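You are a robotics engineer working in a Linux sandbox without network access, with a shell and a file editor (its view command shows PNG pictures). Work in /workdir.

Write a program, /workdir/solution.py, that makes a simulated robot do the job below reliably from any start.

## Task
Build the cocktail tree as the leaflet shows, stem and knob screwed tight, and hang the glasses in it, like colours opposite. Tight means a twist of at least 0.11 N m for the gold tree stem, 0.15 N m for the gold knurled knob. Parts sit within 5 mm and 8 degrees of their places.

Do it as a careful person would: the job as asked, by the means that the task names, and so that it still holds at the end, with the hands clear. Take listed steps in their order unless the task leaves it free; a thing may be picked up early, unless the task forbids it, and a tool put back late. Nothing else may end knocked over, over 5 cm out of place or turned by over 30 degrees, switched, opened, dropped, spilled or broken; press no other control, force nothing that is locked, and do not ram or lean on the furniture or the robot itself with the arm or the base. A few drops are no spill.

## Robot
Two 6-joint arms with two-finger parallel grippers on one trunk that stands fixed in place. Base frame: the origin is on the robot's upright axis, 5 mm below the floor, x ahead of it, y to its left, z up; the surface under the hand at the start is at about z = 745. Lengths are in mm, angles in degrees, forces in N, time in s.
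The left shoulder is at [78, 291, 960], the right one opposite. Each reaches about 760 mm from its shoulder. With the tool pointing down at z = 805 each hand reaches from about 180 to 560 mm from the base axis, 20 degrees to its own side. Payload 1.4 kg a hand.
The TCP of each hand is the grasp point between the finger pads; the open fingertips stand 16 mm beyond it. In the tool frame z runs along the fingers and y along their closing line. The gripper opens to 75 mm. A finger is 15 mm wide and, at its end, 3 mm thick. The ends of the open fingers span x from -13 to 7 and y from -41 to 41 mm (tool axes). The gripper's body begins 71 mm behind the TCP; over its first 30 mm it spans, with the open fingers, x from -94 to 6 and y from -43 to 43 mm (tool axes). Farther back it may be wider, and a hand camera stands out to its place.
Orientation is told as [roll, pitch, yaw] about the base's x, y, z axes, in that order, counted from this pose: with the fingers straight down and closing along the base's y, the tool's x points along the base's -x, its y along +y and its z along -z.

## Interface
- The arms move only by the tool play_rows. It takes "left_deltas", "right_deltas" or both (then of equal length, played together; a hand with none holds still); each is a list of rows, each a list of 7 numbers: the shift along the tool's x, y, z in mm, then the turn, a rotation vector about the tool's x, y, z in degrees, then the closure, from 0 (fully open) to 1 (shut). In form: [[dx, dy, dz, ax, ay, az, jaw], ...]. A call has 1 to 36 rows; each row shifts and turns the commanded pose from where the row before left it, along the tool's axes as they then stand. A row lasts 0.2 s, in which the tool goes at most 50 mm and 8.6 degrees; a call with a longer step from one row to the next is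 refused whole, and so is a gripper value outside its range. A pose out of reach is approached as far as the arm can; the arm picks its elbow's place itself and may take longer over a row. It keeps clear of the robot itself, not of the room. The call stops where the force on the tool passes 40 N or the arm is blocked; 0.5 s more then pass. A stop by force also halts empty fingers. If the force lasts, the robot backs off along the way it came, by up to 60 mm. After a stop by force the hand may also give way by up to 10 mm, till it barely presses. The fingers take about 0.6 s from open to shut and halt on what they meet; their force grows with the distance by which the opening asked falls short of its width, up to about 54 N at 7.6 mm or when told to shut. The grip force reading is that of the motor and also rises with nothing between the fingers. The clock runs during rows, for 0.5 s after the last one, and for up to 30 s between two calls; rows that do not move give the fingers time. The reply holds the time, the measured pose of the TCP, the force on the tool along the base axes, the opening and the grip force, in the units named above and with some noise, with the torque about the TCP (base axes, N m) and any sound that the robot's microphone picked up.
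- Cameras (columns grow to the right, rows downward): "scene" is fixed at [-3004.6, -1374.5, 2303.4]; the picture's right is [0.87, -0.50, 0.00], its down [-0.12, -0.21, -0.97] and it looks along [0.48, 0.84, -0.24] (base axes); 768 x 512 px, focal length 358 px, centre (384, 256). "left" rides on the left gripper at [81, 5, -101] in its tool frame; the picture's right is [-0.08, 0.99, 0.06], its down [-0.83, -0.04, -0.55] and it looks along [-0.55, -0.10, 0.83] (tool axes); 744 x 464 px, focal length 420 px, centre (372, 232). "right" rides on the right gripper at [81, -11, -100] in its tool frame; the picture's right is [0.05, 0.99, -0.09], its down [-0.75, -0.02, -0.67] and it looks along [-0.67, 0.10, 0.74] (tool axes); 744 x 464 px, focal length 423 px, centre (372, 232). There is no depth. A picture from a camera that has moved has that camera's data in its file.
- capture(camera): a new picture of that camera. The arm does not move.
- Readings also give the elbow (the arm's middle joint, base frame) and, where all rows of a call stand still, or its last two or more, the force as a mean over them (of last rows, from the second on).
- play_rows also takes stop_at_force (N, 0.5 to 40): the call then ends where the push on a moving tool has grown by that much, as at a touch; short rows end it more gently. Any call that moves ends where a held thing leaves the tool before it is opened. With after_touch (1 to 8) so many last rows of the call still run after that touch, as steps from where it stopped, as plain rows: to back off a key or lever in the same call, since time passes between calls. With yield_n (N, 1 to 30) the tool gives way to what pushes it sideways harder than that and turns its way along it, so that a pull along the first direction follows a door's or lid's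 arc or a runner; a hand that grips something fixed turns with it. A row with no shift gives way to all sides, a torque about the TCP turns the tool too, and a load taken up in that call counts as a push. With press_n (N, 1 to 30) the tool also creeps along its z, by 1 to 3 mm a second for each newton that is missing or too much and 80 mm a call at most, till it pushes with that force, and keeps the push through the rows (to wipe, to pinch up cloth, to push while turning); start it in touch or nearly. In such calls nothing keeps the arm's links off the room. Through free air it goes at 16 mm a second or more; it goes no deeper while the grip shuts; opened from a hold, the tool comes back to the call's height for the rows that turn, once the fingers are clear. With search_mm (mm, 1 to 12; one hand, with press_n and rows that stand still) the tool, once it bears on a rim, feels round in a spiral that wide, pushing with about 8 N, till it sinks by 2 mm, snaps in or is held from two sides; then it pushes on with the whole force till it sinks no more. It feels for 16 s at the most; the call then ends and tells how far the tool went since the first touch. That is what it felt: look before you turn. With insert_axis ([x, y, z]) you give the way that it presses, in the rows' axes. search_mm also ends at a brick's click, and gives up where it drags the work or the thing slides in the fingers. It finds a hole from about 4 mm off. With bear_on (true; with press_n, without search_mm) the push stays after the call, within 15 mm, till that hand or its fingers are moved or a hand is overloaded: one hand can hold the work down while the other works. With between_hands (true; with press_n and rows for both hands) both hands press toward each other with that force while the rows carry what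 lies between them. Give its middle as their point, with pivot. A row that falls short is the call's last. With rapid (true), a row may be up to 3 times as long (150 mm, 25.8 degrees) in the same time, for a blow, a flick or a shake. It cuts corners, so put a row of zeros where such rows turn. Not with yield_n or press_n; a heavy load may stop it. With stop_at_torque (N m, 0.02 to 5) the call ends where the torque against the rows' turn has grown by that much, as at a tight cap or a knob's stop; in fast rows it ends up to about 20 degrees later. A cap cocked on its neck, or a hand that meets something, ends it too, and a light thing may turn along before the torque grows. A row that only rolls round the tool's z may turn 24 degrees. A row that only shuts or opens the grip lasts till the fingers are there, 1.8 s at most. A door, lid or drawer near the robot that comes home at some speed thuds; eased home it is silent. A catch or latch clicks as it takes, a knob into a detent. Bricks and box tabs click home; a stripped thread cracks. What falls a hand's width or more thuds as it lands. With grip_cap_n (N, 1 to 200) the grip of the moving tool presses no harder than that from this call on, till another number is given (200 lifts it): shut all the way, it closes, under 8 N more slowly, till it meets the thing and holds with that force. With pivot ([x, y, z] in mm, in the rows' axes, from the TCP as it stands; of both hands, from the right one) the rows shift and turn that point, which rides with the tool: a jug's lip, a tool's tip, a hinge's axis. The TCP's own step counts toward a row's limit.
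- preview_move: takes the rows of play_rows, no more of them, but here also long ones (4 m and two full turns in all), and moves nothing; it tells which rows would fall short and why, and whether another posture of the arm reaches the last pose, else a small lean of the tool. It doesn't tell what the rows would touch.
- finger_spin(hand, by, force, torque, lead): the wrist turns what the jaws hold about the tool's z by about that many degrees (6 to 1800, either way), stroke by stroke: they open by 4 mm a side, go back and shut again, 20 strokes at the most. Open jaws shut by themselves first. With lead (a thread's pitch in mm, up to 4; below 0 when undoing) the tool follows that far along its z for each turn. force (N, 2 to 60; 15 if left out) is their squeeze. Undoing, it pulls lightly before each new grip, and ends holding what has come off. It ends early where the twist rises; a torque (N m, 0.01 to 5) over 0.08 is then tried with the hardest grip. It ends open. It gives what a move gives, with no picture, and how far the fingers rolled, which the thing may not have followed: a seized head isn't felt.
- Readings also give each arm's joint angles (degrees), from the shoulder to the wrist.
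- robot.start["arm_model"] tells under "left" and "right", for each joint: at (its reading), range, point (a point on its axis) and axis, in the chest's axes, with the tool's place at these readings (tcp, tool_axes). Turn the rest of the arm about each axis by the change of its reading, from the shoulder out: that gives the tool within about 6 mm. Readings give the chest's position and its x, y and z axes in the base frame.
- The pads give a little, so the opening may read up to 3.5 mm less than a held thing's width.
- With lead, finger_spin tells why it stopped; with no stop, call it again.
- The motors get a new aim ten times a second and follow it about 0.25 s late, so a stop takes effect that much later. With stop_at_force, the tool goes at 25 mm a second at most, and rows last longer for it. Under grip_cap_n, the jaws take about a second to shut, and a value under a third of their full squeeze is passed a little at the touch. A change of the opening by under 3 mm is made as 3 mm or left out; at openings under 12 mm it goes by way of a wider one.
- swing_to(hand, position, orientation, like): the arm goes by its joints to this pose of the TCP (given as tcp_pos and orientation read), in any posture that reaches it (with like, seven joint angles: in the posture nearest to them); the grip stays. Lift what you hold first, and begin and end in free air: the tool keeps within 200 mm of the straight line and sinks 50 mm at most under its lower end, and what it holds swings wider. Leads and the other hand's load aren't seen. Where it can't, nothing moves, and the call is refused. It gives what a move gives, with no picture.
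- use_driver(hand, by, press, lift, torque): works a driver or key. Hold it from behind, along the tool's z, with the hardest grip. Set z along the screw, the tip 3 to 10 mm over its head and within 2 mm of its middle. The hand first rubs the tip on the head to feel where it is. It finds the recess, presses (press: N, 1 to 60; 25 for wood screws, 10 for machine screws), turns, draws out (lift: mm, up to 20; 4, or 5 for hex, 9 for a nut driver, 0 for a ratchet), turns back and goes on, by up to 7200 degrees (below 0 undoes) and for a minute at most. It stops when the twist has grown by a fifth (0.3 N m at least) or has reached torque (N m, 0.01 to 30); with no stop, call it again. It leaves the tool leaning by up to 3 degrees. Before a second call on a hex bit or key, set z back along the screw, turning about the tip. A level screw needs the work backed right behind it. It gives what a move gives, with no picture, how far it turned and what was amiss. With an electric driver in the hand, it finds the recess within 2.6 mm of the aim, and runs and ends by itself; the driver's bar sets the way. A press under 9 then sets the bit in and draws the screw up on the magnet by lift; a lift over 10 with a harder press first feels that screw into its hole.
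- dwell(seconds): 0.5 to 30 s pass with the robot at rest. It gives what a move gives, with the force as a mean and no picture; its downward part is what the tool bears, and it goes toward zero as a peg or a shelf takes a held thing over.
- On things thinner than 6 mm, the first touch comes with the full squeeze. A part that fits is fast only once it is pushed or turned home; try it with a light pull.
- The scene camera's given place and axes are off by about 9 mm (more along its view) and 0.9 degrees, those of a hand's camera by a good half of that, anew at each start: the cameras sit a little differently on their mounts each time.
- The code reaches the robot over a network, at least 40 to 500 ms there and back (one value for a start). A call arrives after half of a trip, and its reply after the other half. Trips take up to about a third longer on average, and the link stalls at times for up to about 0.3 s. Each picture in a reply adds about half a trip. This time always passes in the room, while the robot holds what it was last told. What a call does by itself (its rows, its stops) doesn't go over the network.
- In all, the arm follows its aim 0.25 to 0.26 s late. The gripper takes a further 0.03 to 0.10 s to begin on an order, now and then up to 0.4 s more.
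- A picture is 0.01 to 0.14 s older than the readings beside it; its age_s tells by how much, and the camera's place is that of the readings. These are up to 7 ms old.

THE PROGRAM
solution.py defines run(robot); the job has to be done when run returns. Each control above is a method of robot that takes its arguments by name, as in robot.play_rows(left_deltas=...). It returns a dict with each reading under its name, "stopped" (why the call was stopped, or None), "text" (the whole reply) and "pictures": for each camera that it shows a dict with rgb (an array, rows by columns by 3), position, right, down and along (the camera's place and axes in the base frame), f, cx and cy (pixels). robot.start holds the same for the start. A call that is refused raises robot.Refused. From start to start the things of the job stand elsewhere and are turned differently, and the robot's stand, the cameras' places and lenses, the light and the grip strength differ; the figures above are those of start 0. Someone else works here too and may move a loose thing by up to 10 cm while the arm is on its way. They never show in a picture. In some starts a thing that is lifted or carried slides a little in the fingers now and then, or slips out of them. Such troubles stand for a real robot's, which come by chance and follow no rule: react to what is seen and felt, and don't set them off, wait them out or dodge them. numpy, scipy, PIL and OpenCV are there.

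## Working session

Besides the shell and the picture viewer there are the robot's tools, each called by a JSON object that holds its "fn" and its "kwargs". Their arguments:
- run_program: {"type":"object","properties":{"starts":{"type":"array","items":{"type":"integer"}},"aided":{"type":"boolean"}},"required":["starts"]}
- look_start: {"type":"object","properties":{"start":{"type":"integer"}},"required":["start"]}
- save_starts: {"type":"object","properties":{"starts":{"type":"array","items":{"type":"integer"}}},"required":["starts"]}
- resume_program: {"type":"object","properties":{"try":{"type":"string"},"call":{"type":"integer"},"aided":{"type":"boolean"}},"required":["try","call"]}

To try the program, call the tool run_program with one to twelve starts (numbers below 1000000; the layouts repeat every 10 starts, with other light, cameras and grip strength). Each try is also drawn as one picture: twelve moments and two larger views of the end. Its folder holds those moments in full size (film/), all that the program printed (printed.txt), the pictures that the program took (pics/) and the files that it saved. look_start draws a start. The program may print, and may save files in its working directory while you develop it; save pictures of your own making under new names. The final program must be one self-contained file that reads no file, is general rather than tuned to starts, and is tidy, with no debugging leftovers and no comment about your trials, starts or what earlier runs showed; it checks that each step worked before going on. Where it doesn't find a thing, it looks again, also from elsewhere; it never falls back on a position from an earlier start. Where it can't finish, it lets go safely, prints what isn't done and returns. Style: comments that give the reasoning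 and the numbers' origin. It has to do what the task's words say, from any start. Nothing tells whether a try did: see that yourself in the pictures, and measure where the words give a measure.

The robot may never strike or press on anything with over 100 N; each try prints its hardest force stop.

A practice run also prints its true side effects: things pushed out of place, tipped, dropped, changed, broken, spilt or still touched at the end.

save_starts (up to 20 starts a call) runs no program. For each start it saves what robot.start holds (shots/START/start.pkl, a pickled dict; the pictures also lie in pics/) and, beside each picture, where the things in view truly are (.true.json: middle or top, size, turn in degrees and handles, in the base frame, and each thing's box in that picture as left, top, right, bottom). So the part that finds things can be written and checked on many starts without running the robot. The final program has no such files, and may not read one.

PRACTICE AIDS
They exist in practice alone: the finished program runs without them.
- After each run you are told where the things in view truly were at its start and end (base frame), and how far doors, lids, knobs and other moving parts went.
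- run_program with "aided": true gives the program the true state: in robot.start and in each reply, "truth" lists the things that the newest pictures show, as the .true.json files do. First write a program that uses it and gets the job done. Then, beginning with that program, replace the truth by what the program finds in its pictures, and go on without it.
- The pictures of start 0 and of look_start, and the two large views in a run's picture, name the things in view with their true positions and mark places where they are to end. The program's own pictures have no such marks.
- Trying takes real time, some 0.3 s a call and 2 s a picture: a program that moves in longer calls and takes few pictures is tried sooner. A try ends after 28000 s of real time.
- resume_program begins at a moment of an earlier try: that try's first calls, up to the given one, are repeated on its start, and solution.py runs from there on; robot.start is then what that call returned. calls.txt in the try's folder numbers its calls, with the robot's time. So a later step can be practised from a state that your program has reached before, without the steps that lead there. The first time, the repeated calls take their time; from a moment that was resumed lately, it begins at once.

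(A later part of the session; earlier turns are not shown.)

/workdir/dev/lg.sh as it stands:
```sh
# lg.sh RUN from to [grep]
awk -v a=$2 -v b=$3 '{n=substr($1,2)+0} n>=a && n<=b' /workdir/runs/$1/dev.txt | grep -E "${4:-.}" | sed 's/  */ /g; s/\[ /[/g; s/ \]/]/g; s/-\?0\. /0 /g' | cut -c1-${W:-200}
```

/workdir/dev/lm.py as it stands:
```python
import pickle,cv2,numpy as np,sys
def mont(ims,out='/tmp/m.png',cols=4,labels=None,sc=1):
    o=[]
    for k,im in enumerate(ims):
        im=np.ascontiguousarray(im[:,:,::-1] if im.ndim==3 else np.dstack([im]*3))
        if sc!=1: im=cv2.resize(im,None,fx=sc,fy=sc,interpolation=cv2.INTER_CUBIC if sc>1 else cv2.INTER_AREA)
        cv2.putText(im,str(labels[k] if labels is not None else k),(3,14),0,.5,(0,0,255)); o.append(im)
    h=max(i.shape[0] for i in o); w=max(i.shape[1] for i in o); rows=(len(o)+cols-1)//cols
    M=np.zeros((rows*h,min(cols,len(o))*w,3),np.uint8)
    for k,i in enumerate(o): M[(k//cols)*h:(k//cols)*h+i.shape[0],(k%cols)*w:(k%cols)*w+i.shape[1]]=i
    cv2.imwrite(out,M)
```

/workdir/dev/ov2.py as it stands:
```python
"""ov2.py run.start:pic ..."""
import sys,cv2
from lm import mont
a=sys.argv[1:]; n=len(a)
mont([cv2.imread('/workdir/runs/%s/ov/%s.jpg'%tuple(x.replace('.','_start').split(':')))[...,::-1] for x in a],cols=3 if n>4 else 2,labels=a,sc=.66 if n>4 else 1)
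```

{"fn": "run_program", "kwargs": {"starts": [18,28,48,58,12,17], "aided": true}}

```text
start 18: the program ran to its end; ended at 2365 s after 1389 calls; force stops 0; side effects: none; picture: runs/034_start18/film.png
truly, at the start (base frame, mm): marble tree foot middle [664.0, 77.0, 768.0], turned -79.0 degrees; walnut hub middle [857.0, -115.0, 761.0], turned 60.0 degrees; gold tree branch middle [619.0, 423.0, 769.0], turned -150.0 degrees; purple cordial glass middle [693.0, -125.0, 785.0], turned -10.0 degrees; gold tree branch middle [766.0, 276.0, 753.0], turned 100.0 degrees; pink cordial glass middle [507.0, -111.0, 785.0], turned 68.0 degrees; gold tree branch middle [486.0, 217.0, 753.0], turned -88.0 degrees; purple cordial glass middle [834.0, -11.0, 785.0], turned 65.0 degrees; gold tree branch middle [659.0, 272.0, 769.0], turned 162.0 degrees; pink cordial glass middle [678.0, -272.0, 785.0], turned 55.0 degrees; gold tree stem middle [901.0, -302.0, 767.0], turned 142.0 degrees; gold knurled knob middle [488.0, 90.0, 759.0], turned -97.0 degrees; beech branch rest middle [624.0, 393.0, 760.0], turned -67.0 degrees
truly, at the end (base frame, mm): marble tree foot middle [456.0, 198.0, 768.0], turned -36.0 degrees; walnut hub middle [456.0, 198.0, 911.0], turned -157.0 degrees; gold tree branch middle [392.0, 172.0, 919.0], turned -157.0 degrees; purple cordial glass middle [548.0, 237.0, 944.0], turned 173.0 degrees; gold tree branch middle [483.0, 134.0, 919.0], turned -67.0 degrees; pink cordial glass middle [496.0, 106.0, 944.0], turned -61.0 degrees; gold tree branch middle [520.0, 225.0, 919.0], turned 23.0 degrees; purple cordial glass middle [363.0, 161.0, 944.0], turned 150.0 degrees; gold tree branch middle [430.0,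 263.0, 919.0], turned 113.0 degrees; pink cordial glass middle [418.0, 292.0, 944.0], turned 75.0 degrees; gold tree stem middle [456.0, 198.0, 856.0], turned 175.0 degrees; gold knurled knob middle [456.0, 198.0, 948.0], turned -129.0 degrees
964 Setback: the branch does not go onto its seat.
1049 Setback: the branch does not go onto its seat.
1220 Setback: the branch does not sit in its place.
Not done: the knob is in its place but was not felt to get tight.
[1389] END 11 pics 303 cpu 306

start 28: the program ran to its end; ended at 671 s after 292 calls; force stops 0; side effects: none; picture: runs/034_start28/film.png
truly, at the start (base frame, mm): marble tree foot middle [664.0, 77.0, 765.0], turned -79.0 degrees; walnut hub middle [857.0, -114.0, 757.0], turned 60.0 degrees; gold tree branch middle [618.0, 423.0, 765.0], turned -150.0 degrees; purple cordial glass middle [693.0, -124.0, 781.0], turned -10.0 degrees; gold tree branch middle [766.0, 276.0, 749.0], turned 100.0 degrees; pink cordial glass middle [507.0, -111.0, 781.0], turned 68.0 degrees; gold tree branch middle [486.0, 217.0, 749.0], turned -88.0 degrees; purple cordial glass middle [834.0, -11.0, 781.0], turned 65.0 degrees; gold tree branch middle [659.0, 272.0, 765.0], turned 162.0 degrees; pink cordial glass middle [678.0, -272.0, 781.0], turned 55.0 degrees; gold tree stem middle [901.0, -301.0, 763.0], turned 142.0 degrees; gold knurled knob middle [488.0, 91.0, 756.0], turned -97.0 degrees
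truly, at the end (base frame, mm): marble tree foot middle [445.0, 211.0, 765.0], turned -52.0 degrees; walnut hub middle [825.0, -65.0, 757.0], turned 23.0 degrees; gold tree branch middle [618.0, 423.0, 765.0], turned -150.0 degrees; purple cordial glass middle [461.0, -414.0, 781.0], turned 33.0 degrees; pink cordial glass middle [481.0, -332.0, 781.0], turned 67.0 degrees; gold tree branch middle [502.0, -115.0, 749.0], turned 0.0 degrees; purple cordial glass middle [834.0, -9.0, 781.0], turned 65.0 degrees; gold tree branch middle [555.0, -1.0, 749.0], turned 164.0 degrees; pink cordial glass middle [562.0, -414.0, 781.0], turned 56.0 degrees; gold tree stem middle [901.0, -301.0, 763.0], turned 142.0 degrees
263 Setback: the hub cannot be pushed as planned.
274 Setback: the hub is out of reach.
277 Setback: the hub is out of reach.
280 Setback: the hub is out of reach.
284 Setback: the hub is out of reach.
287 Setback: the hub is out of reach.
291 Setback: the hub is out of reach.
[292] END 0 pics 67 cpu 155

start 48: the program ran to its end; ended at 560 s after 276 calls; force stops 0; side effects: none; picture: runs/034_start48/film.png
truly, at the start (base frame, mm): marble tree foot middle [664.0, 77.0, 763.0], turned -79.0 degrees; walnut hub middle [857.0, -115.0, 755.0], turned 60.0 degrees; gold tree branch middle [619.0, 423.0, 763.0], turned -150.0 degrees; purple cordial glass middle [693.0, -125.0, 779.0], turned -10.0 degrees; gold tree branch middle [766.0, 276.0, 747.0], turned 100.0 degrees; pink cordial glass middle [507.0, -111.0, 779.0], turned 68.0 degrees; gold tree branch middle [486.0, 217.0, 747.0], turned -88.0 degrees; purple cordial glass middle [834.0, -11.0, 779.0], turned 65.0 degrees; gold tree branch middle [659.0, 272.0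, 763.0], turned 162.0 degrees; pink cordial glass middle [678.0, -272.0, 779.0], turned 55.0 degrees; gold tree stem middle [901.0, -302.0, 761.0], turned 142.0 degrees; gold knurled knob middle [488.0, 90.0, 754.0], turned -97.0 degrees; beech branch rest middle [624.0, 393.0, 754.0], turned -67.0 degrees
truly, at the end (base frame, mm): marble tree foot middle [469.0, 193.0, 763.0], turned -25.0 degrees; walnut hub middle [825.0, -66.0, 755.0], turned 25.0 degrees; gold tree branch middle [619.0, 423.0, 763.0], turned -150.0 degrees; gold tree branch middle [497.0, 443.0, 747.0], turned -59.0 degrees; gold tree branch middle [487.0, -214.0, 747.0], turned -59.0 degrees; purple cordial glass middle [834.0, -10.0, 779.0], turned 65.0 degrees; gold tree branch middle [500.0, 562.0, 747.0], turned -90.0 degrees; gold tree stem middle [901.0, -302.0, 761.0], turned 142.0 degrees; gold knurled knob middle [379.0, 581.0, 765.0], turned 148.0 degrees
248 Setback: the hub cannot be pushed as planned.
258 Setback: the hub is out of reach.
261 Setback: the hub is out of reach.
265 Setback: the hub is out of reach.
268 Setback: the hub is out of reach.
272 Setback: the hub is out of reach.
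275 Setback: the hub is out of reach.
[276] END 0 pics 67 cpu 153

start 58: the program ran to its end; ended at 538 s after 274 calls; force stops 0; side effects: none; picture: runs/034_start58/film.png
truly, at the start (base frame, mm): marble tree foot middle [664.0, 77.0, 766.0], turned -79.0 degrees; walnut hub middle [857.0, -115.0, 759.0], turned 60.0 degrees; gold tree branch middle [619.0, 423.0, 767.0], turned -150.0 degrees; purple cordial glass middle [693.0, -125.0, 783.0], turned -10.0 degrees; gold tree branch middle [766.0, 276.0, 751.0], turned 100.0 degrees; pink cordial glass middle [507.0, -111.0, 783.0], turned 68.0 degrees; gold tree branch middle [486.0, 217.0, 751.0], turned -88.0 degrees; purple cordial glass middle [834.0, -11.0, 783.0], turned 65.0 degrees; gold tree branch middle [659.0, 272.0, 767.0], turned 162.0 degrees; pink cordial glass middle [678.0, -272.0, 783.0], turned 55.0 degrees; gold tree stem middle [901.0, -302.0, 765.0], turned 142.0 degrees; gold knurled knob middle [488.0, 90.0, 757.0], turned -97.0 degrees; beech branch rest middle [624.0, 393.0, 758.0], turned -67.0 degrees
truly, at the end (base frame, mm): marble tree foot middle [469.0, 188.0, 766.0], turned -67.0 degrees; walnut hub middle [826.0, -65.0, 759.0], turned 23.0 degrees; gold tree branch middle [619.0, 422.0, 767.0], turned -150.0 degrees; gold tree branch middle [440.0, -37.0, 751.0], turned 61.0 degrees; pink cordial glass middle [504.0, -391.0, 783.0], turned -162.0 degrees; gold tree branch middle [486.0, -250.0, 751.0], turned -29.0 degrees; purple cordial glass middle [834.0, -10.0, 783.0], turned 65.0 degrees; gold tree branch middle [521.0, 394.0, 751.0], turned 164.0 degrees; pink cordial glass middle [664.0, -392.0, 783.0], turned 25.0 degrees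; gold tree stem middle [901.0, -302.0, 765.0], turned 142.0 degrees; gold knurled knob middle [493.0, 565.0, 768.0], turned 151.0 degrees
243 Setback: the hub cannot be pushed as planned.
254 Setback: the hub is out of reach.
257 Setback: the hub is out of reach.
261 Setback: the hub is out of reach.
265 Setback: the hub is out of reach.
269 Setback: the hub is out of reach.
273 Setback: the hub is out of reach.
[274] END 0 pics 66 cpu 146

start 12: the program ran to its end; ended at 377 s after 175 calls; force stops 0; side effects: none; picture: runs/034_start12/film.png
truly, at the start (base frame, mm): marble tree foot middle [590.0, -507.0, 767.0], turned -148.0 degrees; walnut hub middle [453.0, -747.0, 759.0], turned -86.0 degrees; gold tree branch middle [842.0, -163.0, 767.0], turned 174.0 degrees; purple cordial glass middle [500.0, -670.0, 783.0], turned -30.0 degrees; gold tree branch middle [475.0, -224.0, 751.0], turned -144.0 degrees; pink cordial glass middle [344.0, -829.0, 783.0], turned -40.0 degrees; gold tree branch middle [438.0, -346.0, 751.0], turned -56.0 degrees; purple cordial glass middle [362.0, -637.0, 783.0], turned -18.0 degrees; gold tree branch middle [797.0, -448.0, 751.0], turned 9.0 degrees; pink cordial glass middle [295.0, -609.0, 783.0], turned 152.0 degrees; gold tree stem middle [270.0, -478.0, 765.0], turned 2.0 degrees; gold knurled knob middle [417.0, -485.0, 758.0], turned 29.0 degrees
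truly, at the end (base frame, mm): marble tree foot middle [444.0, -395.0, 767.0], turned -163.0 degrees; walnut hub middle [453.0, -747.0, 759.0], turned -86.0 degrees; gold tree branch middle [842.0, -163.0, 767.0], turned 174.0 degrees; purple cordial glass middle [500.0, -670.0, 783.0], turned -30.0 degrees; gold tree branch middle [357.0, -562.0, 751.0], turned 150.0 degrees; pink cordial glass middle [344.0, -829.0, 783.0], turned -40.0 degrees; gold tree branch middle [275.0, -722.0, 751.0], turned -1.0 degrees; purple cordial glass middle [362.0, -637.0, 783.0], turned -18.0 degrees; gold tree branch middle [577.0, -182.0, 751.0], turned 0.0 degrees; pink cordial glass middle [295.0, -609.0, 783.0], turned 152.0 degrees; gold tree stem middle [268.0, -469.0, 765.0], turned 98.0 degrees; gold knurled knob middle [238.0, -663.0, 758.0], turned -60.0 degrees; beech branch rest middle [757.0, -209.0, 758.0], turned -142.0 degrees
56 Setback: the right arm was stopped on its way: stopped in row 4 (right hand): the held thing left the tool; the commanded pose is now the measured one.
159 Setback: there is no way to handle the branch.
162 Setback: there is no way to handle the branch.
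165 Setback: there is no way to handle the branch.
168 Setback: there is no way to handle the branch.
171 Setback: there is no way to handle the branch.
174 Setback: there is no way to handle the branch.
[175] END 0 pics 50 cpu 102

start 17: the program ran to its end; ended at 1996 s after 1169 calls; force stops 0; side effects: ct glass1 broken; picture: runs/034_start17/film.png
truly, at the start (base frame, mm): marble tree foot middle [698.0, 43.0, 767.0], turned -92.0 degrees; walnut hub middle [515.0, 59.0, 759.0], turned 5.0 degrees; gold tree branch middle [820.0, 482.0, 751.0], turned -1.0 degrees; purple cordial glass middle [620.0, -117.0, 783.0], turned 98.0 degrees; gold tree branch middle [491.0, 224.0, 751.0], turned -117.0 degrees; pink cordial glass middle [766.0, -139.0, 783.0], turned -82.0 degrees; gold tree branch middle [759.0, 250.0, 751.0], turned 9.0 degrees; purple cordial glass middle [506.0, -136.0, 783.0], turned -48.0 degrees; gold tree branch middle [543.0, 409.0, 751.0], turned 126.0 degrees; pink cordial glass middle [566.0, -349.0, 783.0], turned -43.0 degrees; gold tree stem middle [647.0, -208.0, 765.0], turned 55.0 degrees; gold knurled knob middle [505.0, -42.0, 758.0], turned -158.0 degrees
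truly, at the end (base frame, mm): marble tree foot middle [448.0, 248.0, 767.0], turned -42.0 degrees; walnut hub middle [447.0, 248.0, 909.0], turned -80.0 degrees; gold tree branch middle [516.0, 261.0, 918.0], turned 10.0 degrees; purple cordial glass middle [620.0, -117.0, 783.0], turned 98.0 degrees; gold tree branch middle [379.0, 236.0, 918.0], turned -170.0 degrees; gold tree branch middle [435.0, 317.0, 918.0], turned 100.0 degrees; purple cordial glass middle [430.0, 347.0, 943.0], turned 106.0 degrees; gold tree branch middle [459.0, 180.0, 918.0], turned -80.0 degrees; pink cordial glass middle [547.0, 266.0, 943.0], turned 15.0 degrees; gold tree stem middle [448.0, 248.0, 854.0], turned 46.0 degrees; gold knurled knob middle [448.0, 248.0, 945.0], turned -33.0 degrees; wooden muddler middle [499.0, -816.0, 809.0], turned -95.0 degrees; small bitters bottle middle [493.0, -886.0, 791.0], turned -95.0 degrees; gold shaker tin middle [593.0, -824.0, 796.0], turned -95.0 degrees; gold jigger middle [487.0, -961.0, 783.0], turned -95.0 degrees
645 Setback: the branch cannot be taken as planned.
884 Setback: the tree is not where it was.
909 Setback: the tree is not where it was.
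937 Setback: the pink glass does not sit in its place.
991 Setback: the pink glass is nowhere to be seen.
1050 Setback: the pink glass is nowhere to be seen.
1109 Setback: the pink glass is nowhere to be seen.
1168 Setback: the pink glass is nowhere to be seen.
[1169] END 9 pics 284 cpu 169
```

```bash
cd /workdir/dev; W=210 bash lg.sh 034_start17 868 945 'PIC|##|>>|STOP'
```

```text
[870 1422] PIC 171 r 0.1s 1 
[879 1432] PIC 172 r 0.1s 1 HELD pink[-1.6 0.3 -0.8 -0.1 0.1 0.1] s0.73/0.62
[882 1443] PIC 173 l 0.9s 8 hub[0 0 0 0 0 -24.6] s0.86/0.36; bran m1; pink m1; purp m1; bran m1
[883 1443] PIC 174 r 0.2s 0 bran m1; pink m1; purp m2; bran m1; HELD pink[0 0 0 0 0 0.] unseen
[884 1443] PIC 175 l 0.7s 8 bran m2; pink m2; purp m3; bran m2; pink[-1.5 0 4.2 0.1 -3.4 -0.1] s0.53/0.44
[884 1443] ## TROUBLE the tree is not where it was ['fit:2341', 'insert:2266']
[885 1449] >> fetch pink glass[418.2 308.6 984.6] 
[885 1449] >> put_down right stop[440 -60 746.1][0 0 1.] 
[888 1462] PIC 176 r 0.5s 6 pink m3; purp m4; bran m2; HELD pink[0 0 0.1 0 0 0.] unseen
[893 1468] PIC 177 r 0.5s 8 pink m4; purp m5; pink[10.6 7.7 0.3 0.2 -0.2 0.] s0.70/0.59
[893 1468] >> pick left pink glass[450.5 -52.4 783.6] 
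[896 1477] PIC 178 l 0.1s 2 pink m4; purp m5
[904 1486] PIC 179 l 0.1s 2 pink m4; purp m5; HELD pink[1.6 -0.3 0.4 0.3 0.5 -0.1] s0.86/0.71
[907 1496] PIC 180 r 0.8s 3 hub m1; bran m1; bran[-0.1 0 0 0 0 22.8] s0.56/0.44; pink m5; purp m6; bran m1
[908 1496] PIC 181 l 0.3s 2 hub m1; bran m1; bran m1; pink m5; purp m7; bran m1; HELD pink[1.9 0.3 -0.6 -0.1 2. 0.1] s0.82/0.69
[909 1496] PIC 182 r 0.6s 3 hub m2; bran m2; pink m6; purp m8; bran m2
[909 1496] ## TROUBLE the tree is not where it was ['fit:2341', 'insert:2266']
[910 1501] >> fetch pink glass[441.9 330.8 987.6] 
[914 1510] PIC 183 r 0.6s 2 hub m3; bran m3; bran m1; pink m7; purp m9; bran m2
[915 1510] PIC 184 l 0.4s 1 rest m1; hub m3; bran m3; bran m2; pink m7; purp m10; bran m2; HELD pink[-0.1 -0.1 0 0.1 0 -0.] s0.77/0.65
[916 1510] PIC 185 r 0.7s 2 rest m1; hub m4; bran m4; bran m3; pink m8; purp m11; bran m2
[921 1520] ## press ('glass', 1) [-0.4 0.3 29.7 0.2 -0.1] -> [0.2 0.2 -2.3 0.2 -0.1] True
[922 1520] PIC 186 l 0.4s 2 hub m4; bran m4; bran m4; pink m8; purp m11; knob m1; bran m2; HELD pink[1. 0.1 -0.3 -0.1 1.3 0.] s0.69/0.54
[923 1520] PIC 187 r 0.7s 1 hub m5; bran m5; bran m5; pink m9; purp m12; bran m2; pink m1
[927 1525] PIC 188 l 0.7s 1 rest m1; hub m5; bran m5; bran m6; pink m9; purp m13; bran m3; pink m1
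[928 1525] PIC 189 r 0.7s 1 rest m1; hub m6; bran m6; bran m7; pink m10; purp m14; bran m3; pink m2
[928 1525] >> verify 
[928 1525] >> look_anew pink glass[409.2 323. 945.]
[931 1533] PIC 190 l 1.0s 1 rest m1; hub m7; bran m7; bran m8; pink m11; purp m15; bran m4; pink m3; bran m1
[931 1533] >> look_anew pink glass[409.2 323. 945.]
[933 1537] PIC 191 l 1.0s 3 hub m8; bran m8; bran m9; pink m12; purp m16; knob m1; bran m4; pink m4; stem m1; bran m2
[933 1537] >> look_anew pink glass[409. 322.6 945.]
[935 1542] PIC 192 l 0.7s 1 hub m9; bran m8; bran m10; pink m13; purp m17; bran m5; pink m5; stem m1; bran m2
[935 1542] >> look_anew pink glass[409. 322.6 945.]
[937 1545] PIC 193 l 0.9s 1 hub m10; bran m9; bran m11; pink m14; purp m18; bran m6; pink m6; stem m1; bran m3
[937 1545] ## TROUBLE the pink glass does not sit in its place ['fit:2348', 'verify:2333']
[940 1551] PIC 194 l 0.6s 3 rest m1; hub m11; bran m10; bran m12; pink m15; purp m18; bran m6; bran m3
[940 1551] >> look_anew branch rest[678.8 375.5 758.2]
[942 1555] PIC 195 l 0.1s 2 hub m11; bran m10; bran m12; pink m15; purp m18; bran m3
[944 1559] PIC 196 l 0.3s 2 hub m11; bran m10; bran m12; pink m15; purp m18; bran m3
```

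```bash
cd /workdir; sed -n 1,330p src/f_world.py
```

```text
# ======================================================================================================
# The world: one Kalman filter over both arms' errors, the cameras' mounts and the things' poses
# ======================================================================================================

PLATE = Shape().add_piece(box((-80, 152), (-440, 440), (800, 885)), BLACK)  # carries the arms; from pictures
GOLD_GROUND = Shape().add_turned([(radius + 2, z) for radius, z in BOSS], GOLD)  # no gold edge shows against it
MAP_X, MAP_Y = np.arange(0, 1200, 10), np.arange(-1200, 1200, 10)


def about_pads(local, shift, turn):
    """Covariance of a held thing's pose from how far it may slide and swivel at the pads, in the tool's axes."""
    lever = step_map(np.eye(3), local[:3, 3] - 5 * Z)
    return lever @ spread(shift, turn) @ lever.T


class Thing:
    """Something with an estimated pose `local` in its parent: the table, a hand or another thing."""

    def __init__(self, kind, parent, local):
        self.kind, self.parent, self.local = kind, parent, local
        self.seen_from, self.tried_from, self.seen_in, self.misses, self.fit = [], [], -1, 0, None
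        self.seated = False

    @property
    def T(self):
        return self.local if self.parent is None else self.parent.T @ self.local

    @property
    def middle(self):
        return apply(self.T, self.kind.shape.middle)

    @property
    def confirmed(self):
        """Seen at one place from two sides, which a figure on the leaflet would not be."""
        return len(self.seen_from) > 1 and norm(np.ptp(self.seen_from, axis=0)) > 60

    def locate(self, size):
        above, J = (np.eye(4), np.zeros((6, size))) if self.parent is None else self.parent.locate(size)
        T = above @ self.local
        J = step_map(np.eye(3), T[:3, 3] - above[:3, 3]) @ J
        own = step_map(above)
        if self.kind and self.kind.shape.is_round:
            own[3:] -= np.outer(T[:3, 2], T[:3, 2] @ own[3:])
        J[:, self.slots] += own
        return T, J

    def correct(self, step):
        if self.kind and self.kind.shape.is_round:  # nothing can be known of a turn about its own axis
            step = step - np.r_[0, 0, 0, self.local[:3, 2] * (self.local[:3, 2] @ step[3:])]
        self.local = nudged(self.local, step)


class World:
    def __init__(self, arms):
        self.arms, self.nodes, self.things, self.P, self.pictures = arms, [], [], np.zeros((0, 0)), 0
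        self.table = self.enter(Thing(None, None, pose(p=(0, 0, 742))), spread((0, 0, 10), 0))
        for arm in arms:
            self.enter(arm, np.diag(np.r_[ERROR_SPREAD, [0.5] * 3, [0.15] * 3] ** 2))
            arm.camera = self.enter(Thing(None, arm, arm.told_mount), spread(5, 0.35))
        self.white, self.not_white = np.zeros((2, len(MAP_X), len(MAP_Y)))
        self.fence = np.zeros((0, 3))  # lines on the table beyond which the arms keep high
        self.reserved = []  # (centre, radius) of places on the table where nothing is to be left
        self.unlucky = []  # tool poses at which something went wrong

    # ---- the filter

    def enter(self, node, covariance):
        node.slots = len(self.P) + np.arange(len(covariance))
        self.P = np.pad(self.P, (0, len(covariance)))
        self.nodes.append(node)
        self.loosen(node, covariance)
        return node

    def loosen(self, node, covariance):
        self.P[np.ix_(node.slots, node.slots)] += covariance

    def attach(self, thing, parent, local, covariance):
        """Gives a thing a new parent and pose, and forgets what was known of the old one."""
        thing.parent, thing.local, thing.misses = parent, local, 0
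        self.P[thing.slots], self.P[:, thing.slots] = 0, 0
        self.loosen(thing, covariance)

    def shove(self, thing, by, doubt):
        thing.local = shifted(thing.local, by)
        self.loosen(thing, spread((doubt, doubt, 0), 0))

    def forget(self, thing):
        self.P = np.delete(np.delete(self.P, thing.slots, 0), thing.slots, 1)
        self.things.remove(thing)
        self.nodes.remove(thing)
        for node in self.nodes:
            node.slots = node.slots - 6 * (node.slots > thing.slots[0])

    def update(self, H, miss, noise, gate=np.inf):
        """Kalman update for `miss + H @ step = 0`. A miss counts less as it nears the gate, and beyond it not at all."""
        S = H @ self.P @ H.T + noise
        surprise = miss @ np.linalg.solve(S, miss) / gate
        if surprise > 1:
            return False
        S = S + noise * max(0, 3 * surprise - 1)
        gain = np.linalg.solve(S, H @ self.P).T
        self.P -= gain @ S @ gain.T
        self.P = (self.P + self.P.T) / 2
        for node in self.nodes:
            node.correct(-gain[node.slots] @ miss)
        return True

    def relative(self, viewer, node):
        """A node's pose in another's frame, and its derivative by the state."""
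        (C, by_viewer), (T, J) = viewer.locate(len(self.P)), node.locate(len(self.P))
        return inv(C) @ T, step_map(C[:3, :3].T) @ (J - step_map(np.eye(3), T[:3, 3] - C[:3, 3]) @ by_viewer)

    def absorb(self, camera, node, shape, fit, gate=np.inf):
        M, J = self.relative(camera, node)
        step = step_between(fit.M, M)
        if shape.is_round:  # a turn about its own axis does not show
            step[3:] = rotvec(swing(fit.M[:3, 2], M[:3, 2]))
            J[3:] -= np.outer(M[:3, 2], M[:3, 2] @ J[3:])
        strength, axes = np.linalg.eigh(fit.information)
        root, axes = np.sqrt(strength[strength > 1e-4]), axes[:, strength > 1e-4].T
        A = axes * root[:, None]
        # Outlines are only so exact, least of all those of the refracting glasses and of the knob that mirrors the hub.
        vague = shape.colours[0] in (PINK, PURPLE) or shape is KNOB.shape and node.seated
        inexact = (3.0 if vague else 1.0) ** 2 * spread(0.12, 0.2)
        inexact[:3, :3] += np.outer(M[:3, 3], M[:3, 3]) * inexact[0, 0] / 30 ** 2
        return self.update(A @ J, A @ step - axes @ fit.gradient / root, np.eye(len(A)) + A @ inexact @ A.T, gate)

    def settle(self, thing):
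        """Tells the filter that a loose thing lies flat on the table, if it seems to."""
        for R, height in thing.kind.rests[:1 if thing.kind is BRANCH else None]:
            up = thing.local[:3, :3] @ R[2]
            if thing.kind.shape.is_round and abs(R[2, 2]) < 0.5:
                axis = thing.local[:3, 2]
                rows, miss = [np.r_[0, 0, 0, unit(np.cross(axis, Z))]], [(axis[2] - R[2, 2]) / DEG]
            else:
                rows, miss = [*np.eye(6)[3:5]], [*rotvec(swing(Z, up))[:2]]
            H = np.zeros((len(rows) + 1, len(self.P)))
            H[:, thing.slots] = [np.eye(6)[2], *rows]
            if self.update(H, np.r_[thing.local[2, 3] - height, miss], np.diag([0.3] + [0.2] * len(rows)) ** 2, 14):
                return True
        return False

    def pin(self, thing, position, play):
        """Tells the filter that a thing's seat holds it upright at that position, within some play (mm and degrees)."""
        H = np.zeros((5, len(self.P)))
        H[:, thing.slots[:5]] = np.eye(5)
        miss = np.r_[thing.local[:3, 3] - position, rotvec(swing(Z, thing.local[:3, 2]))[:2]]
        self.update(H, miss, play ** 2 * np.eye(5))
        thing.seated = True

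    # ---- what is known

    @property
    def height(self):
        return self.table.local[2, 3]

    def loose(self, *kinds):
        return [t for t in self.things if t.parent is self.table and t.confirmed and (not kinds or t.kind in kinds)]

    def nearest_arm(self, point):
        return min(self.arms, key=lambda arm: norm(point - arm.base))

    def remoteness(self, thing):
        return norm(thing.middle - self.nearest_arm(thing.middle).base)

    def lacking(self):
        """The kinds of which not every piece is accounted for."""
        sure = [t.kind for t in self.things if t.confirmed and (t.parent is not self.table or not t.misses)]
        return [kind for kind in KINDS if sure.count(kind) < kind.count]

    def table_margin(self, points, wary=True):
        """How far inside the white table top the points lie. A white patch beside the table may stretch its hull
        out over the floor, so a wary answer leaves out all dark cells that are joined to the outside."""
        top = cv2.morphologyEx((self.white > self.not_white).astype(np.uint8), cv2.MORPH_OPEN, np.ones((3, 3)))
        count, labels, stats, _ = cv2.connectedComponentsWithStats(top)
        if count < 2:
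            return np.zeros(len(points))
        cells = cv2.findNonZero((labels == 1 + stats[1:, cv2.CC_STAT_AREA].argmax()).astype(np.uint8))
        top = cv2.fillConvexPoly(np.zeros_like(top), cv2.convexHull(cells), 1) > 0
        if wary:
            top = ndimage.binary_fill_holes(top & (self.white >= self.not_white))
        margin = 10 * (ndimage.distance_transform_edt(top) - ndimage.distance_transform_edt(~top)) - 5
        return ndimage.map_coordinates(margin, (points[:, :2] - [MAP_X[0], MAP_Y[0]]).T / 10, order=1, mode="nearest")

    # ---- taking in a picture

    def see(self, arm, data):
        self.pictures += 1
        arm.read = camera_pose(data) @ inv(arm.told_mount)  # the same reading, with more digits
        # What the error model leaves over (about 0.5 mm and 0.15 degrees) is remembered only for nearby postures.
        q = arm.joints(arm.read)
        memory, wobble = np.exp(-0.05 - norm(q - arm.pictured_at) / 50), arm.slots[-6:]
        arm.wobble, arm.pictured_at = arm.wobble * memory, q
        self.P[wobble] *= memory
        self.P[:, wobble] *= memory
        self.P[np.ix_(wobble, wobble)] += (1 - memory ** 2) * spread(0.6, 0.15)
        view = View(self, arm, Picture(data, arm.whites))
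        view.fit_fingers()
        order = sorted(self.things, key=lambda t: (t is not arm.held, not t.confirmed, KINDS.index(t.kind)))
        # A thing that does not fit at first gets a second chance once the others have pinned the camera down.
        for thing in [t for t in order if view.track(t, False) is False]:
            if view.track(thing, True) is False:
                thing.misses += 1
        view.map_table()
        for thing in order:
            if thing.kind is BRANCH and thing.parent is self.table and thing.seen_in == self.pictures:
                view.challenge(thing)
        view.discover()
        for thing in list(self.things):
            if thing.parent is self.table and thing.kind is not FOOT and self.is_phantom(thing):
                self.forget(thing)
        return view

    def is_phantom(self, thing):
        """Whether a thing has been missed too often, or would have to lie inside the foot or the rest."""
        points = apply(thing.T, thing.kind.skin)
        return thing.misses > (2 if thing.confirmed else 0) or any(
            (other.kind.shape.distance(apply(inv(other.T), points)) < -1).mean() > 0.35
            for other in self.loose(FOOT, REST) if other is not thing and other.seen_in == self.pictures)


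class View:
    """The work on one picture."""

    def __init__(self, world, arm, picture):
        self.world, self.arm, self.picture, self.camera = world, arm, picture, arm.camera
        self.hand = hand_shape(round(arm.opening, 1))
        self.robot = [(PLATE, np.eye(4))] + [b for a in world.arms if a is not arm for b in a.bodies()]

    def bodies(self, things):
        back = inv(self.camera.T)
        return [(self.hand, inv(self.camera.local))] + [(shape, back @ T) for shape, T in self.robot + [
            (t.kind.shape, t.T) for t in things]]

    def others(self, thing=None):
        return self.bodies([t for t in self.world.things if t is not thing and (t.misses == 0 or t.parent is not self.world.table)])

    def fit_fingers(self):
        """The fingers in the picture tell where the camera really sits on the hand."""
        if self.arm.held is None and len(self.camera.seen_from) < 8:
            M, J = self.world.relative(self.camera, self.arm)
            reaches = (5, 3, 2) if self.camera.seen_from else (45, 25, 12, 6, 3, 2)
            fit = Fit(self.picture, self.hand, M, J @ self.world.P @ J.T + spread(0.5, 0.1), reaches=reaches)
            if fit.support > 0.6 and self.world.absorb(self.camera, self.arm, self.hand, fit, 40):
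                self.camera.seen_from.append(self.camera.T[:3, 3])

    def convincing(self, kind, fit, least):
        """Whether enough of a fitted outline is there, and filled with the right material."""
        if fit.support < least or fit.count < 14:
            return False
        outline = fit.outline
        pixels = (outline.pixels - 2.5 * outline.normal)[outline.outer & (outline.colour == kind.colour)]
        return len(pixels) < 10 or all(sample(maps[kind.colour], pixels[None]).mean() > share
                                       for maps, share in ((self.picture.maps, 0.15), (self.picture.may_be, 0.33)))

    def track(self, thing, may_have_moved):
        """Looks for a known thing where it should be. True: found. False: missing. None: out of sight."""
        world, picture, kind = self.world, self.picture, thing.kind
        M, J = world.relative(self.camera, thing)
        middle, radius = apply(M, kind.shape.middle), kind.shape.radius
        if middle[2] < 30 or norm(middle) > 900 or not picture.inside(picture.project(middle), -picture.f * radius / middle[2]):
            return None
        thing.tried_from.append(self.camera.T[:3, 3])
        others = self.others(thing)
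        if thing.parent is not world.table and kind is STEM:
            others += [(GOLD_GROUND, inv(self.camera.T) @ foot.T) for foot in world.loose(FOOT)]
        outline = Outline(picture, kind.shape, M, others)
        showing = outline.outer.sum() / outline.whole
        if outline.outer.sum() < 20 or showing < 0.15:
            return None
        known = J @ world.P @ J.T
        at_middle = step_map(np.eye(3), middle - M[:3, 3])
        sideways = np.cross(unit(middle), np.eye(3)) @ at_middle[:3]
        blur = np.sqrt(np.trace(sideways @ known @ sideways.T)) * picture.f / middle[2]  # in pixels
        from_middle = np.linalg.inv(at_middle)
        slack = from_middle @ spread(1, 1.5) @ from_middle.T
        moves = self.moves(thing) if may_have_moved else []
        slack += sum(J[:, thing.slots] @ move @ J[:, thing.slots].T for move, _ in moves)
        begins = [M]
        if blur > 5 or may_have_moved:
            begins.append(self.slide(kind, M, others, 3 * blur + 25 * may_have_moved * picture.f / middle[2]))
        reaches = (20, 12, 8, 5, 3, 2) if may_have_moved else (10, 6, 4, 3, 2)
        fit = max((Fit(picture, kind.shape, M, 4 * known + slack, others, reaches, b) for b in begins),
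                  key=lambda f: f.count * f.support)
        found = self.convincing(kind, fit, 0.55 if may_have_moved or blur > 5 else 0.42)
        found &= fit.share > (0.25 if blur > 5 else 0.08)
        if found and not world.absorb(self.camera, thing, kind.shape, fit, 30):
            if not may_have_moved:
                return False
            found = thing.confirmed and any(fit.share > share and self.follow(thing, fit, move) for move, share in moves)
        if not found:
            return False if showing > 0.45 and norm(middle) < 650 or thing.parent is not world.table else None
        self.sighted(thing, fit)
        return True

    def moves(self, thing):
        """The ways in which a thing can have moved: (covariance, share of its outline that has to bear it out)."""
        if thing.parent in self.world.arms:  # the holder's camera is much the nearer witness
            trusted = thing.parent is self.arm or thing.seen_in < self.world.pictures - 1
            return [(about_pads(thing.local, (8, 0, 8), (0, 15, 0)), 0.2)] * trusted
        if thing.parent is self.world.table:
            return [(spread((15, 15, 0), (0, 0, 15)), 0.25)] + [(spread(8, 10), 0.65)] * (thing.kind in PARTS)
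        return [(spread(0, (0, 0, 15)) if thing.seated else spread(8, 10), 0.25)]

    def follow(self, thing, fit, move):
        """Takes in the fit if that move explains it."""
        world = self.world
        world.loosen(thing, move)
        if not world.absorb(self.camera, thing, thing.kind.shape, fit, 30):
            world.loosen(thing, -move)
            return False
        if thing.parent is world.table and move[2, 2]:
            world.settle(thing)
        return True

    def sighted(self, thing, fit):
        thing.seen_from.append(self.camera.T[:3, 3])
        thing.seen_in, thing.misses, thing.fit = self.world.pictures, 0, fit

    def evidence(self, colour, hidden):
        """+1 where the material shows, -1 where it does not, 0 where nothing can be said."""
        evidence = 2 * self.picture.maps[colour] - 1
        if colour == GOLD:  # gold can glare white
            evidence[(self.picture.bright > 250) & (evidence < -0.4)] = -0.4
        return evidence * (1 - hidden)

    def match(self, kind, stack, evidence, around, reach):
        """Slides the silhouette of each pose in a stack over the evidence; returns the scores and shifted poses."""
        picture = self.picture
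        middles = stack[:, :3, :3] @ kind.shape.middle + stack[:, :3, 3]
```

```bash
cd /workdir/dev; W=190 bash lg.sh 034_start17 856 882 | egrep -v '^\[87[1-8]'; python3 ov2.py 034.17:167 034.17:168 034.17:169 034.17:170 034.17:173 034.17:180
```

```text
[856 1404] r 1 [-1. -0.8 -1.1 -0.6 -1. 0.9] 1.0 -> [508.4 169.6 985.4] [9.1 -58.9 28.9] F [3.3 4.6 0.4] t 0.01 w 54.7 12.1 
[857 1405] r 2 [-9.6 1. -4.3 0 0 -0.] 1.0 -> [509.9 170.5 1001.1] [9.5 -59.6 28.5] F [4.1 5.4 -0.4] t -0.06 w 54.7 12.5 
[858 1406] r 1 [5.3 -0.3 1. 0 0 0.] 1.0 -> [507.7 169.8 994.6] [9.2 -59.2 28.8] F [2.7 2.8 0.6] t 0.01 w 54.7 12.2 
[859 1408] r 5 [12.5 -1.3 6.8 0 0 0.] 1.0 -> [507.8 169.5 981.5] [9.3 -59.2 28.8] F [1.6 2.3 -0.3] t 0.05 w 54.7 12.1 
[860 1410] r 8 [19.3 -1.9 10.5 0 0 0.] 1.0 -> [508.7 170.4 964.3] [9.8 -60.1 28.3] F [1.7 1.7 0.2] t 0.02 w 54.7 12.3 
[860 1410] ## press ('glass', 3) [-1.3 -0.7 29.3 -0.2 0.6] -> [-0.3 1.2 -1.5 -0.1 -0.4] True
[861 1410] PIC 167 r 0.2s 7 HELD pink[0.3 -0.1 -0.6 0 0.5 -0.] s0.72/0.58
[862 1410] PIC 168 l 0.3s 8 
[863 1412] r 1 [3.8 -2. 3.3 0.2 1. -0.1] 1.0 -> [509.5 170.1 964.6] [9.8 -59.9 28.3] F [2.5 1.9 1.2] t 0.0 w 54.7 12.3 
[864 1413] r 1 [0 0 0 0 0 0.] 0.08 -> [510.6 171.3 966.2] [10 -60.2 28.1] F [-1.6 -1.9 -0.1] t -0.01 w 68.8 0.0 
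[865 1415] r 4 [0.2 0 -37.7 0 0 0.] 0.08 -> [486.3 150.1 979.9] [9.9 -59.7 28.3] F [6.8 5.8 -0.6] t 0.06 w 68.8 0.2 
[866 1415] PIC 169 r 0.3s 7 
[867 1415] PIC 170 l 0.3s 8 
[867 1415] >> verify 
[867 1415] CHECKPOINT 
[867 1415] >> fetch pink glass[764.7 -165.1 783.5] 
[867 1415] >> pick right pink glass[764.7 -165.1 783.5] 
[868 1418] l 9 [10.4 69.5 -103.1 -33.7 4.8 -42.1] 0.0 -> [303.1 366.7 1111.1] [-0.1 -39.6 15.2] F [-1.9 -0.7 -4.4] t -0.08 w 74.9 0.1 
[869 1422] r 16 [114.9 -397. 35. 3.8 -7.3 -1.3] 0.07 -> [722.5 -162.7 840.4] [6.8 -67.8 26.9] F [-0.2 0.1 1.4] t 0.0 w 68.8 0.0 
[870 1422] PIC 171 r 0.1s 1 
[879 1432] PIC 172 r 0.1s 1 HELD pink[-1.6 0.3 -0.8 -0.1 0.1 0.1] s0.73/0.62
[880 1439] r 25 [-156.2 619.6 -22.4 -17.8 -2.4 -5.4] 1.0 -> [396.7 313.4 1025.7] [2.6 -70.9 46.] F [3. 3.4 1.8] t -0.12 w 55.8 9.3 
[881 1443] l 19 [38.6 -44.1 87.8 39.3 -17.3 47.5] 0.0 -> [285.6 397. 1020.] [0.1 -43.3 -39.4] F [-0.7 1. -0.5] t -0.02 w 74.9 0.1 
[882 1443] PIC 173 l 0.9s 8 hub[0 0 0 0 0 -24.6] s0.86/0.36; bran m1; pink m1; purp m1; bran m1
```

View /tmp/m.png

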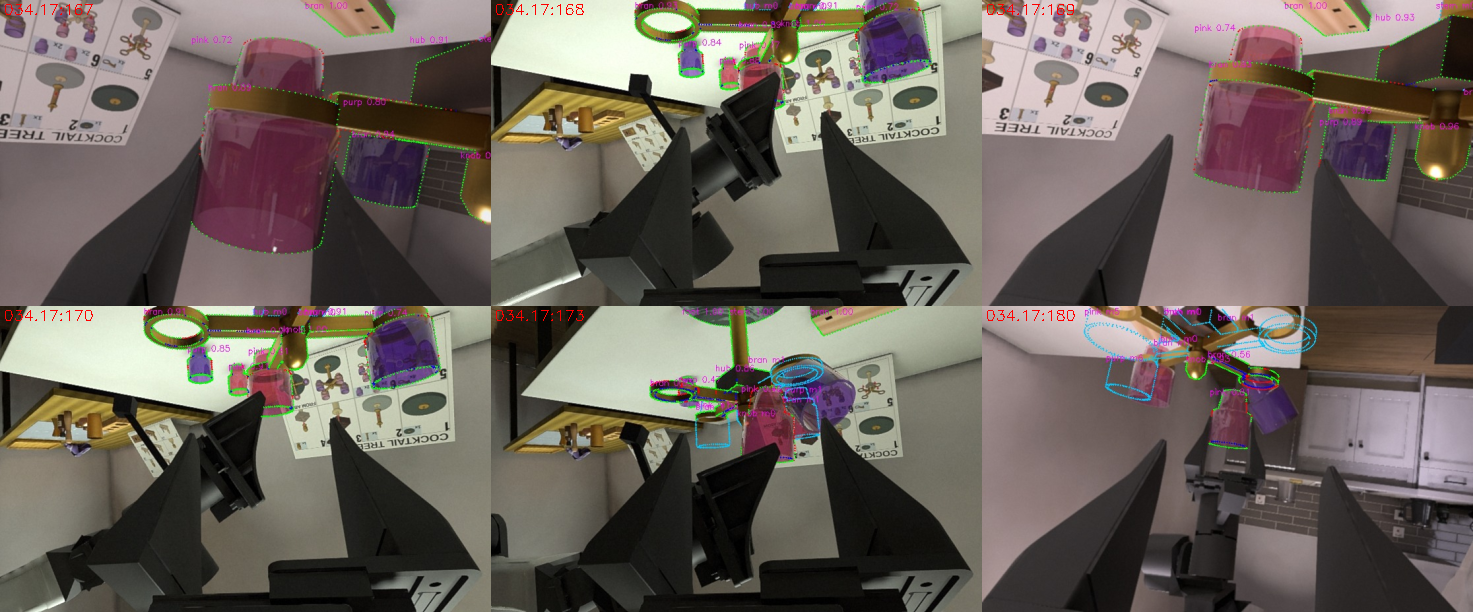

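```bash
cd /workdir; sed -n 331,500p src/f_world.py
```

```text
        cell = max(1.0, kind.cell * picture.f / middles[0, 2])
        points = kind.bulk @ stack[:, :3, :3].transpose(0, 2, 1) + stack[:, None, :3, 3]
        cells = np.rint((picture.project(points) - picture.project(middles)[:, None]) / cell).astype(int)
        half, steps = min(int(abs(cells).max()), 90), int(reach / cell) + 1
        corner = around - cell * (half + steps)
        patch = cv2.warpAffine(evidence, np.c_[np.eye(2) * cell, corner], (2 * (half + steps) + 1,) * 2,
                               flags=cv2.INTER_LINEAR | cv2.WARP_INVERSE_MAP)
        up = self.camera.T[2, :3]
        scores, moved = [], []
        for M, middle, at in zip(stack, middles, np.clip(cells, -half, half) + half):
            template = np.zeros((2 * half + 1,) * 2, np.float32)
            template[at[:, 1], at[:, 0]] = 1
            _, score, _, where = cv2.minMaxLoc(cv2.matchTemplate(patch, template, cv2.TM_CCORR))
            ray = picture.rays(around + (np.array(where) - steps) * cell)
            steep = max(unit(ray) @ up, unit(middle) @ up) < -0.3  # then keep the height, else the distance
            scores.append(score * cell ** 2)
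            moved.append(shifted(M, ray * ((middle @ up) / (ray @ up) if steep else middle[2]) - middle))
        return np.array(scores), moved

    def slide(self, kind, M, others, reach):
        near = norm(apply(M, kind.shape.middle)) + 10
        hidden = self.picture.paint([(shape, N) for shape, N in others if shape.colours[0] in (BLACK, kind.colour)
                                     or shape.radius < 80 and norm(apply(N, shape.middle)) < near])
        around = self.picture.project(apply(M, kind.shape.middle))
        return self.match(kind, M[None], self.evidence(kind.colour, hidden), around, min(reach, 120))[1][0]

    def map_table(self):
        """Counts for each cell of the table's plane how often it looked white and how often not."""
        picture, world = self.picture, self.world
        grid = np.stack([*np.meshgrid(MAP_X, MAP_Y, indexing="ij"), np.full(world.white.shape, world.height)], -1)
        points = apply(inv(self.camera.T), grid)
        pixels = picture.project(points)
        shows = picture.inside(pixels, 2) & (points[..., 2] > 50) & (norm(points, axis=-1) < 2.5 * (
            self.camera.T[2, 3] - world.height)) & (sample(picture.paint(self.others(), 6), pixels) == 0)
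        white = (sample(picture.chroma, pixels) < 0.09) & (sample(picture.bright, pixels) > 0.45 * np.percentile(
            picture.bright[::8, ::8], 90))
        world.white += shows & white
        world.not_white += shows & ~white

    def on_plane(self, pixel, height):
        C = self.camera.T
        ray = C[:3, :3] @ self.picture.rays(pixel)
        return C[:3, 3] + ray * (self.world.height + height - C[2, 3]) / min(ray[2], -1e-3)

    def discover(self):
        """Tries to explain each patch of a part's material that no known thing accounts for."""
        picture = self.picture
        for colour in (MARBLE, BEECH, PINK, PURPLE, WALNUT, GOLD):
            kinds, tried = [k for k in KINDS if k.colour == colour], np.zeros(picture.bright.shape, np.uint8)
            if not set(kinds) & set(self.world.lacking()):
                continue
            least = {MARBLE: 5000, BEECH: 4000, GOLD: 300}.get(colour, 1100)  # mm2: about a third of a silhouette
            hidden = None
            for _ in range(10):
                if hidden is None:
                    others = self.others()
                    hidden = self.explained(colour, others)
                free = (picture.maps[colour] > 0.5).astype(np.uint8) & ~hidden & ~tried
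                free = cv2.morphologyEx(cv2.medianBlur(free, 3), cv2.MORPH_CLOSE, np.ones((5, 5), np.uint8))
                _, labels, stats, centres = cv2.connectedComponentsWithStats(free)
                patches = []
                for label in np.flatnonzero(stats[1:, cv2.CC_STAT_AREA] > 80) + 1:
                    at = self.on_plane(centres[label], 15)
                    depth = apply(inv(self.camera.T), at)[2]
                    area = stats[label, cv2.CC_STAT_AREA] * (depth / picture.f) ** 2
                    boss = any(t.kind is FOOT and norm((t.T[:3, 3] - self.on_plane(centres[label], BOSS_TOP))[:2]) < 15
                               for t in self.world.things) and colour == GOLD
                    if least < area < 35 * least and depth < 850 and not boss and self.surrounded(labels == label) \
                            and self.world.table_margin(at[None], wary=False)[0] > 0:
                        patches.append((area, label))
                if not patches:
                    break
                label = max(patches)[1]
                corner, size = stats[label, :2], stats[label, 2:4]
                kind, fit = self.identify(kinds, corner + size / 2, size.max() / 2, stats[label, cv2.CC_STAT_AREA],
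                                          self.evidence(colour, hidden), others)
                if fit and self.add(kind, fit):
                    hidden = None
                else:
                    tried |= labels == label

    def surrounded(self, patch):
        """Whether a patch has table top beside it, unlike the floor or the things on other furniture."""
        picture = self.picture
        patch = patch[::2, ::2].astype(np.uint8)
        around = cv2.dilate(patch, np.ones((15, 15), np.uint8)) > patch
        table = (picture.chroma < 0.1) & (picture.bright > 85) | (picture.maps[MARBLE] > 0.5)
        return table[::2, ::2][around].mean() > 0.15

    def explained(self, colour, bodies):
        """The pixels in which no further thing of that material could show."""
        picture = self.picture
        taken = picture.paint([b for b in bodies if b[0].colours[0] in (BLACK, colour) or b[0].radius < 85], 3)
        if colour == WALNUT:  # beech has the same hue but is brighter
            light = picture.bright > 0.72 * np.percentile(picture.bright[::8, ::8], 90)
            taken |= picture.paint([b for b in bodies if b[0] is REST.shape], 3) & light
        return taken

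    def challenge(self, thing):
        """A branch's ring fits whichever way its bar points, so a poor fit has to stand against other poses."""
        old = thing.fit
        if old.support < 0.88 and old.share > 0.6 * old.support:
            others, around = self.others(thing), self.picture.project(apply(old.M, RING_MIDDLE))
            reach = 45 * self.picture.f / old.M[2, 3]
            _, fit = self.identify([BRANCH], around, reach, 300, self.evidence(GOLD, self.explained(GOLD, others)), others)
            if fit and fit.merit > 1.2 * old.merit and norm(step_between(old.M, fit.M)[3:]) > 12:
                if abs(apply(self.camera.T @ fit.M, BRANCH.skin)[:, 2].min() - self.world.height) < 12:
                    self.put(thing, fit)

    def identify(self, kinds, around, reach, area, evidence, others):
        """Tries every resting pose of the kinds on a patch; returns the kind and fit that explain it best."""
        back = inv(self.camera.T)
        best = (0, None, None)
        for kind in kinds:
            stack = []
            for R, height in kind.rests:
                upright = R[2, 2] > 0.99
                period = 1 if upright and kind.shape.is_round else kind.period if upright else 360
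                for yaw in range(0, period, 12 if kind.shape.radius > 50 else 18):
                    turned = rot(yaw * Z) @ R
                    middle = turned @ kind.shape.middle
                    stack.append(back @ pose(turned, self.on_plane(around, height + middle[2]) - middle))
            reach = max(reach, 0.6 * kind.shape.radius * self.picture.f / stack[0][2, 3])
            scores, moved = self.match(kind, np.array(stack), evidence, around, reach)
            for index in np.argsort(-scores)[:8 if kind is BRANCH else 3]:
                if scores[index] < 0.12 * min(area, 3000):
                    break
                M = moved[index]
                about = step_map(back, M[:3, 3] - apply(M, kind.shape.middle))
                tilt = 12 if kind is BRANCH else 4
                loose = about @ spread(12, (tilt, tilt, 15)) @ about.T
                fit = Fit(self.picture, kind.shape, M, loose, others, (14, 9, 6, 4, 3, 2))
                if self.convincing(kind, fit, 0.55 if kind in GLASSES else 0.66) and fit.share > 0.38:
                    upside_down = (self.camera.T @ fit.M)[2, 2] < -0.5  # rare, and much alike from above
                    merit = fit.merit * kind.shape.spacing * (0.85 if upside_down else 1)
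                    best = max(best, (merit, kind, fit), key=lambda entry: entry[0])
        return best[1:]

    def add(self, kind, fit):
        """Enters a newly found thing; it replaces one of its kind that has gone missing."""
        world = self.world
        local = inv(world.table.T) @ self.camera.T @ fit.M
        for other in world.things:
            alike = other.kind.colour == kind.colour or (other.kind, kind) == (REST, HUB)  # its end grain is dark
            if alike and other.seen_in == world.pictures and other.kind.shape.radius >= kind.shape.radius:
                if (other.kind.shape.distance(apply(inv(other.fit.M) @ fit.M, kind.bulk)) < 1).mean() > 0.3:
                    return False  # it is a piece of that other thing
        same = [t for t in world.things if t.kind is kind]
        gone = [t for t in same if t.seen_in < world.pictures and (kind is FOOT or t.misses and t in world.loose())]
        thing = min(gone, key=lambda t: norm(t.local[:3, 3] - local[:3, 3]), default=None)
        if thing is None or thing.confirmed and norm(thing.local[:3, 3] - local[:3, 3]) > 160:
            if kind is FOOT and same:
                return False
            thing = world.enter(Thing(kind, world.table, local), np.zeros((6, 6)))
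            world.things.append(thing)
        self.put(thing, fit)
        return True

    def put(self, thing, fit):
        world = self.world
        world.attach(thing, world.table, inv(world.table.T) @ self.camera.T @ fit.M, spread(40, 20))
        world.absorb(self.camera, thing, thing.kind.shape, fit)
        world.settle(thing)
        self.sighted(thing, fit)
```

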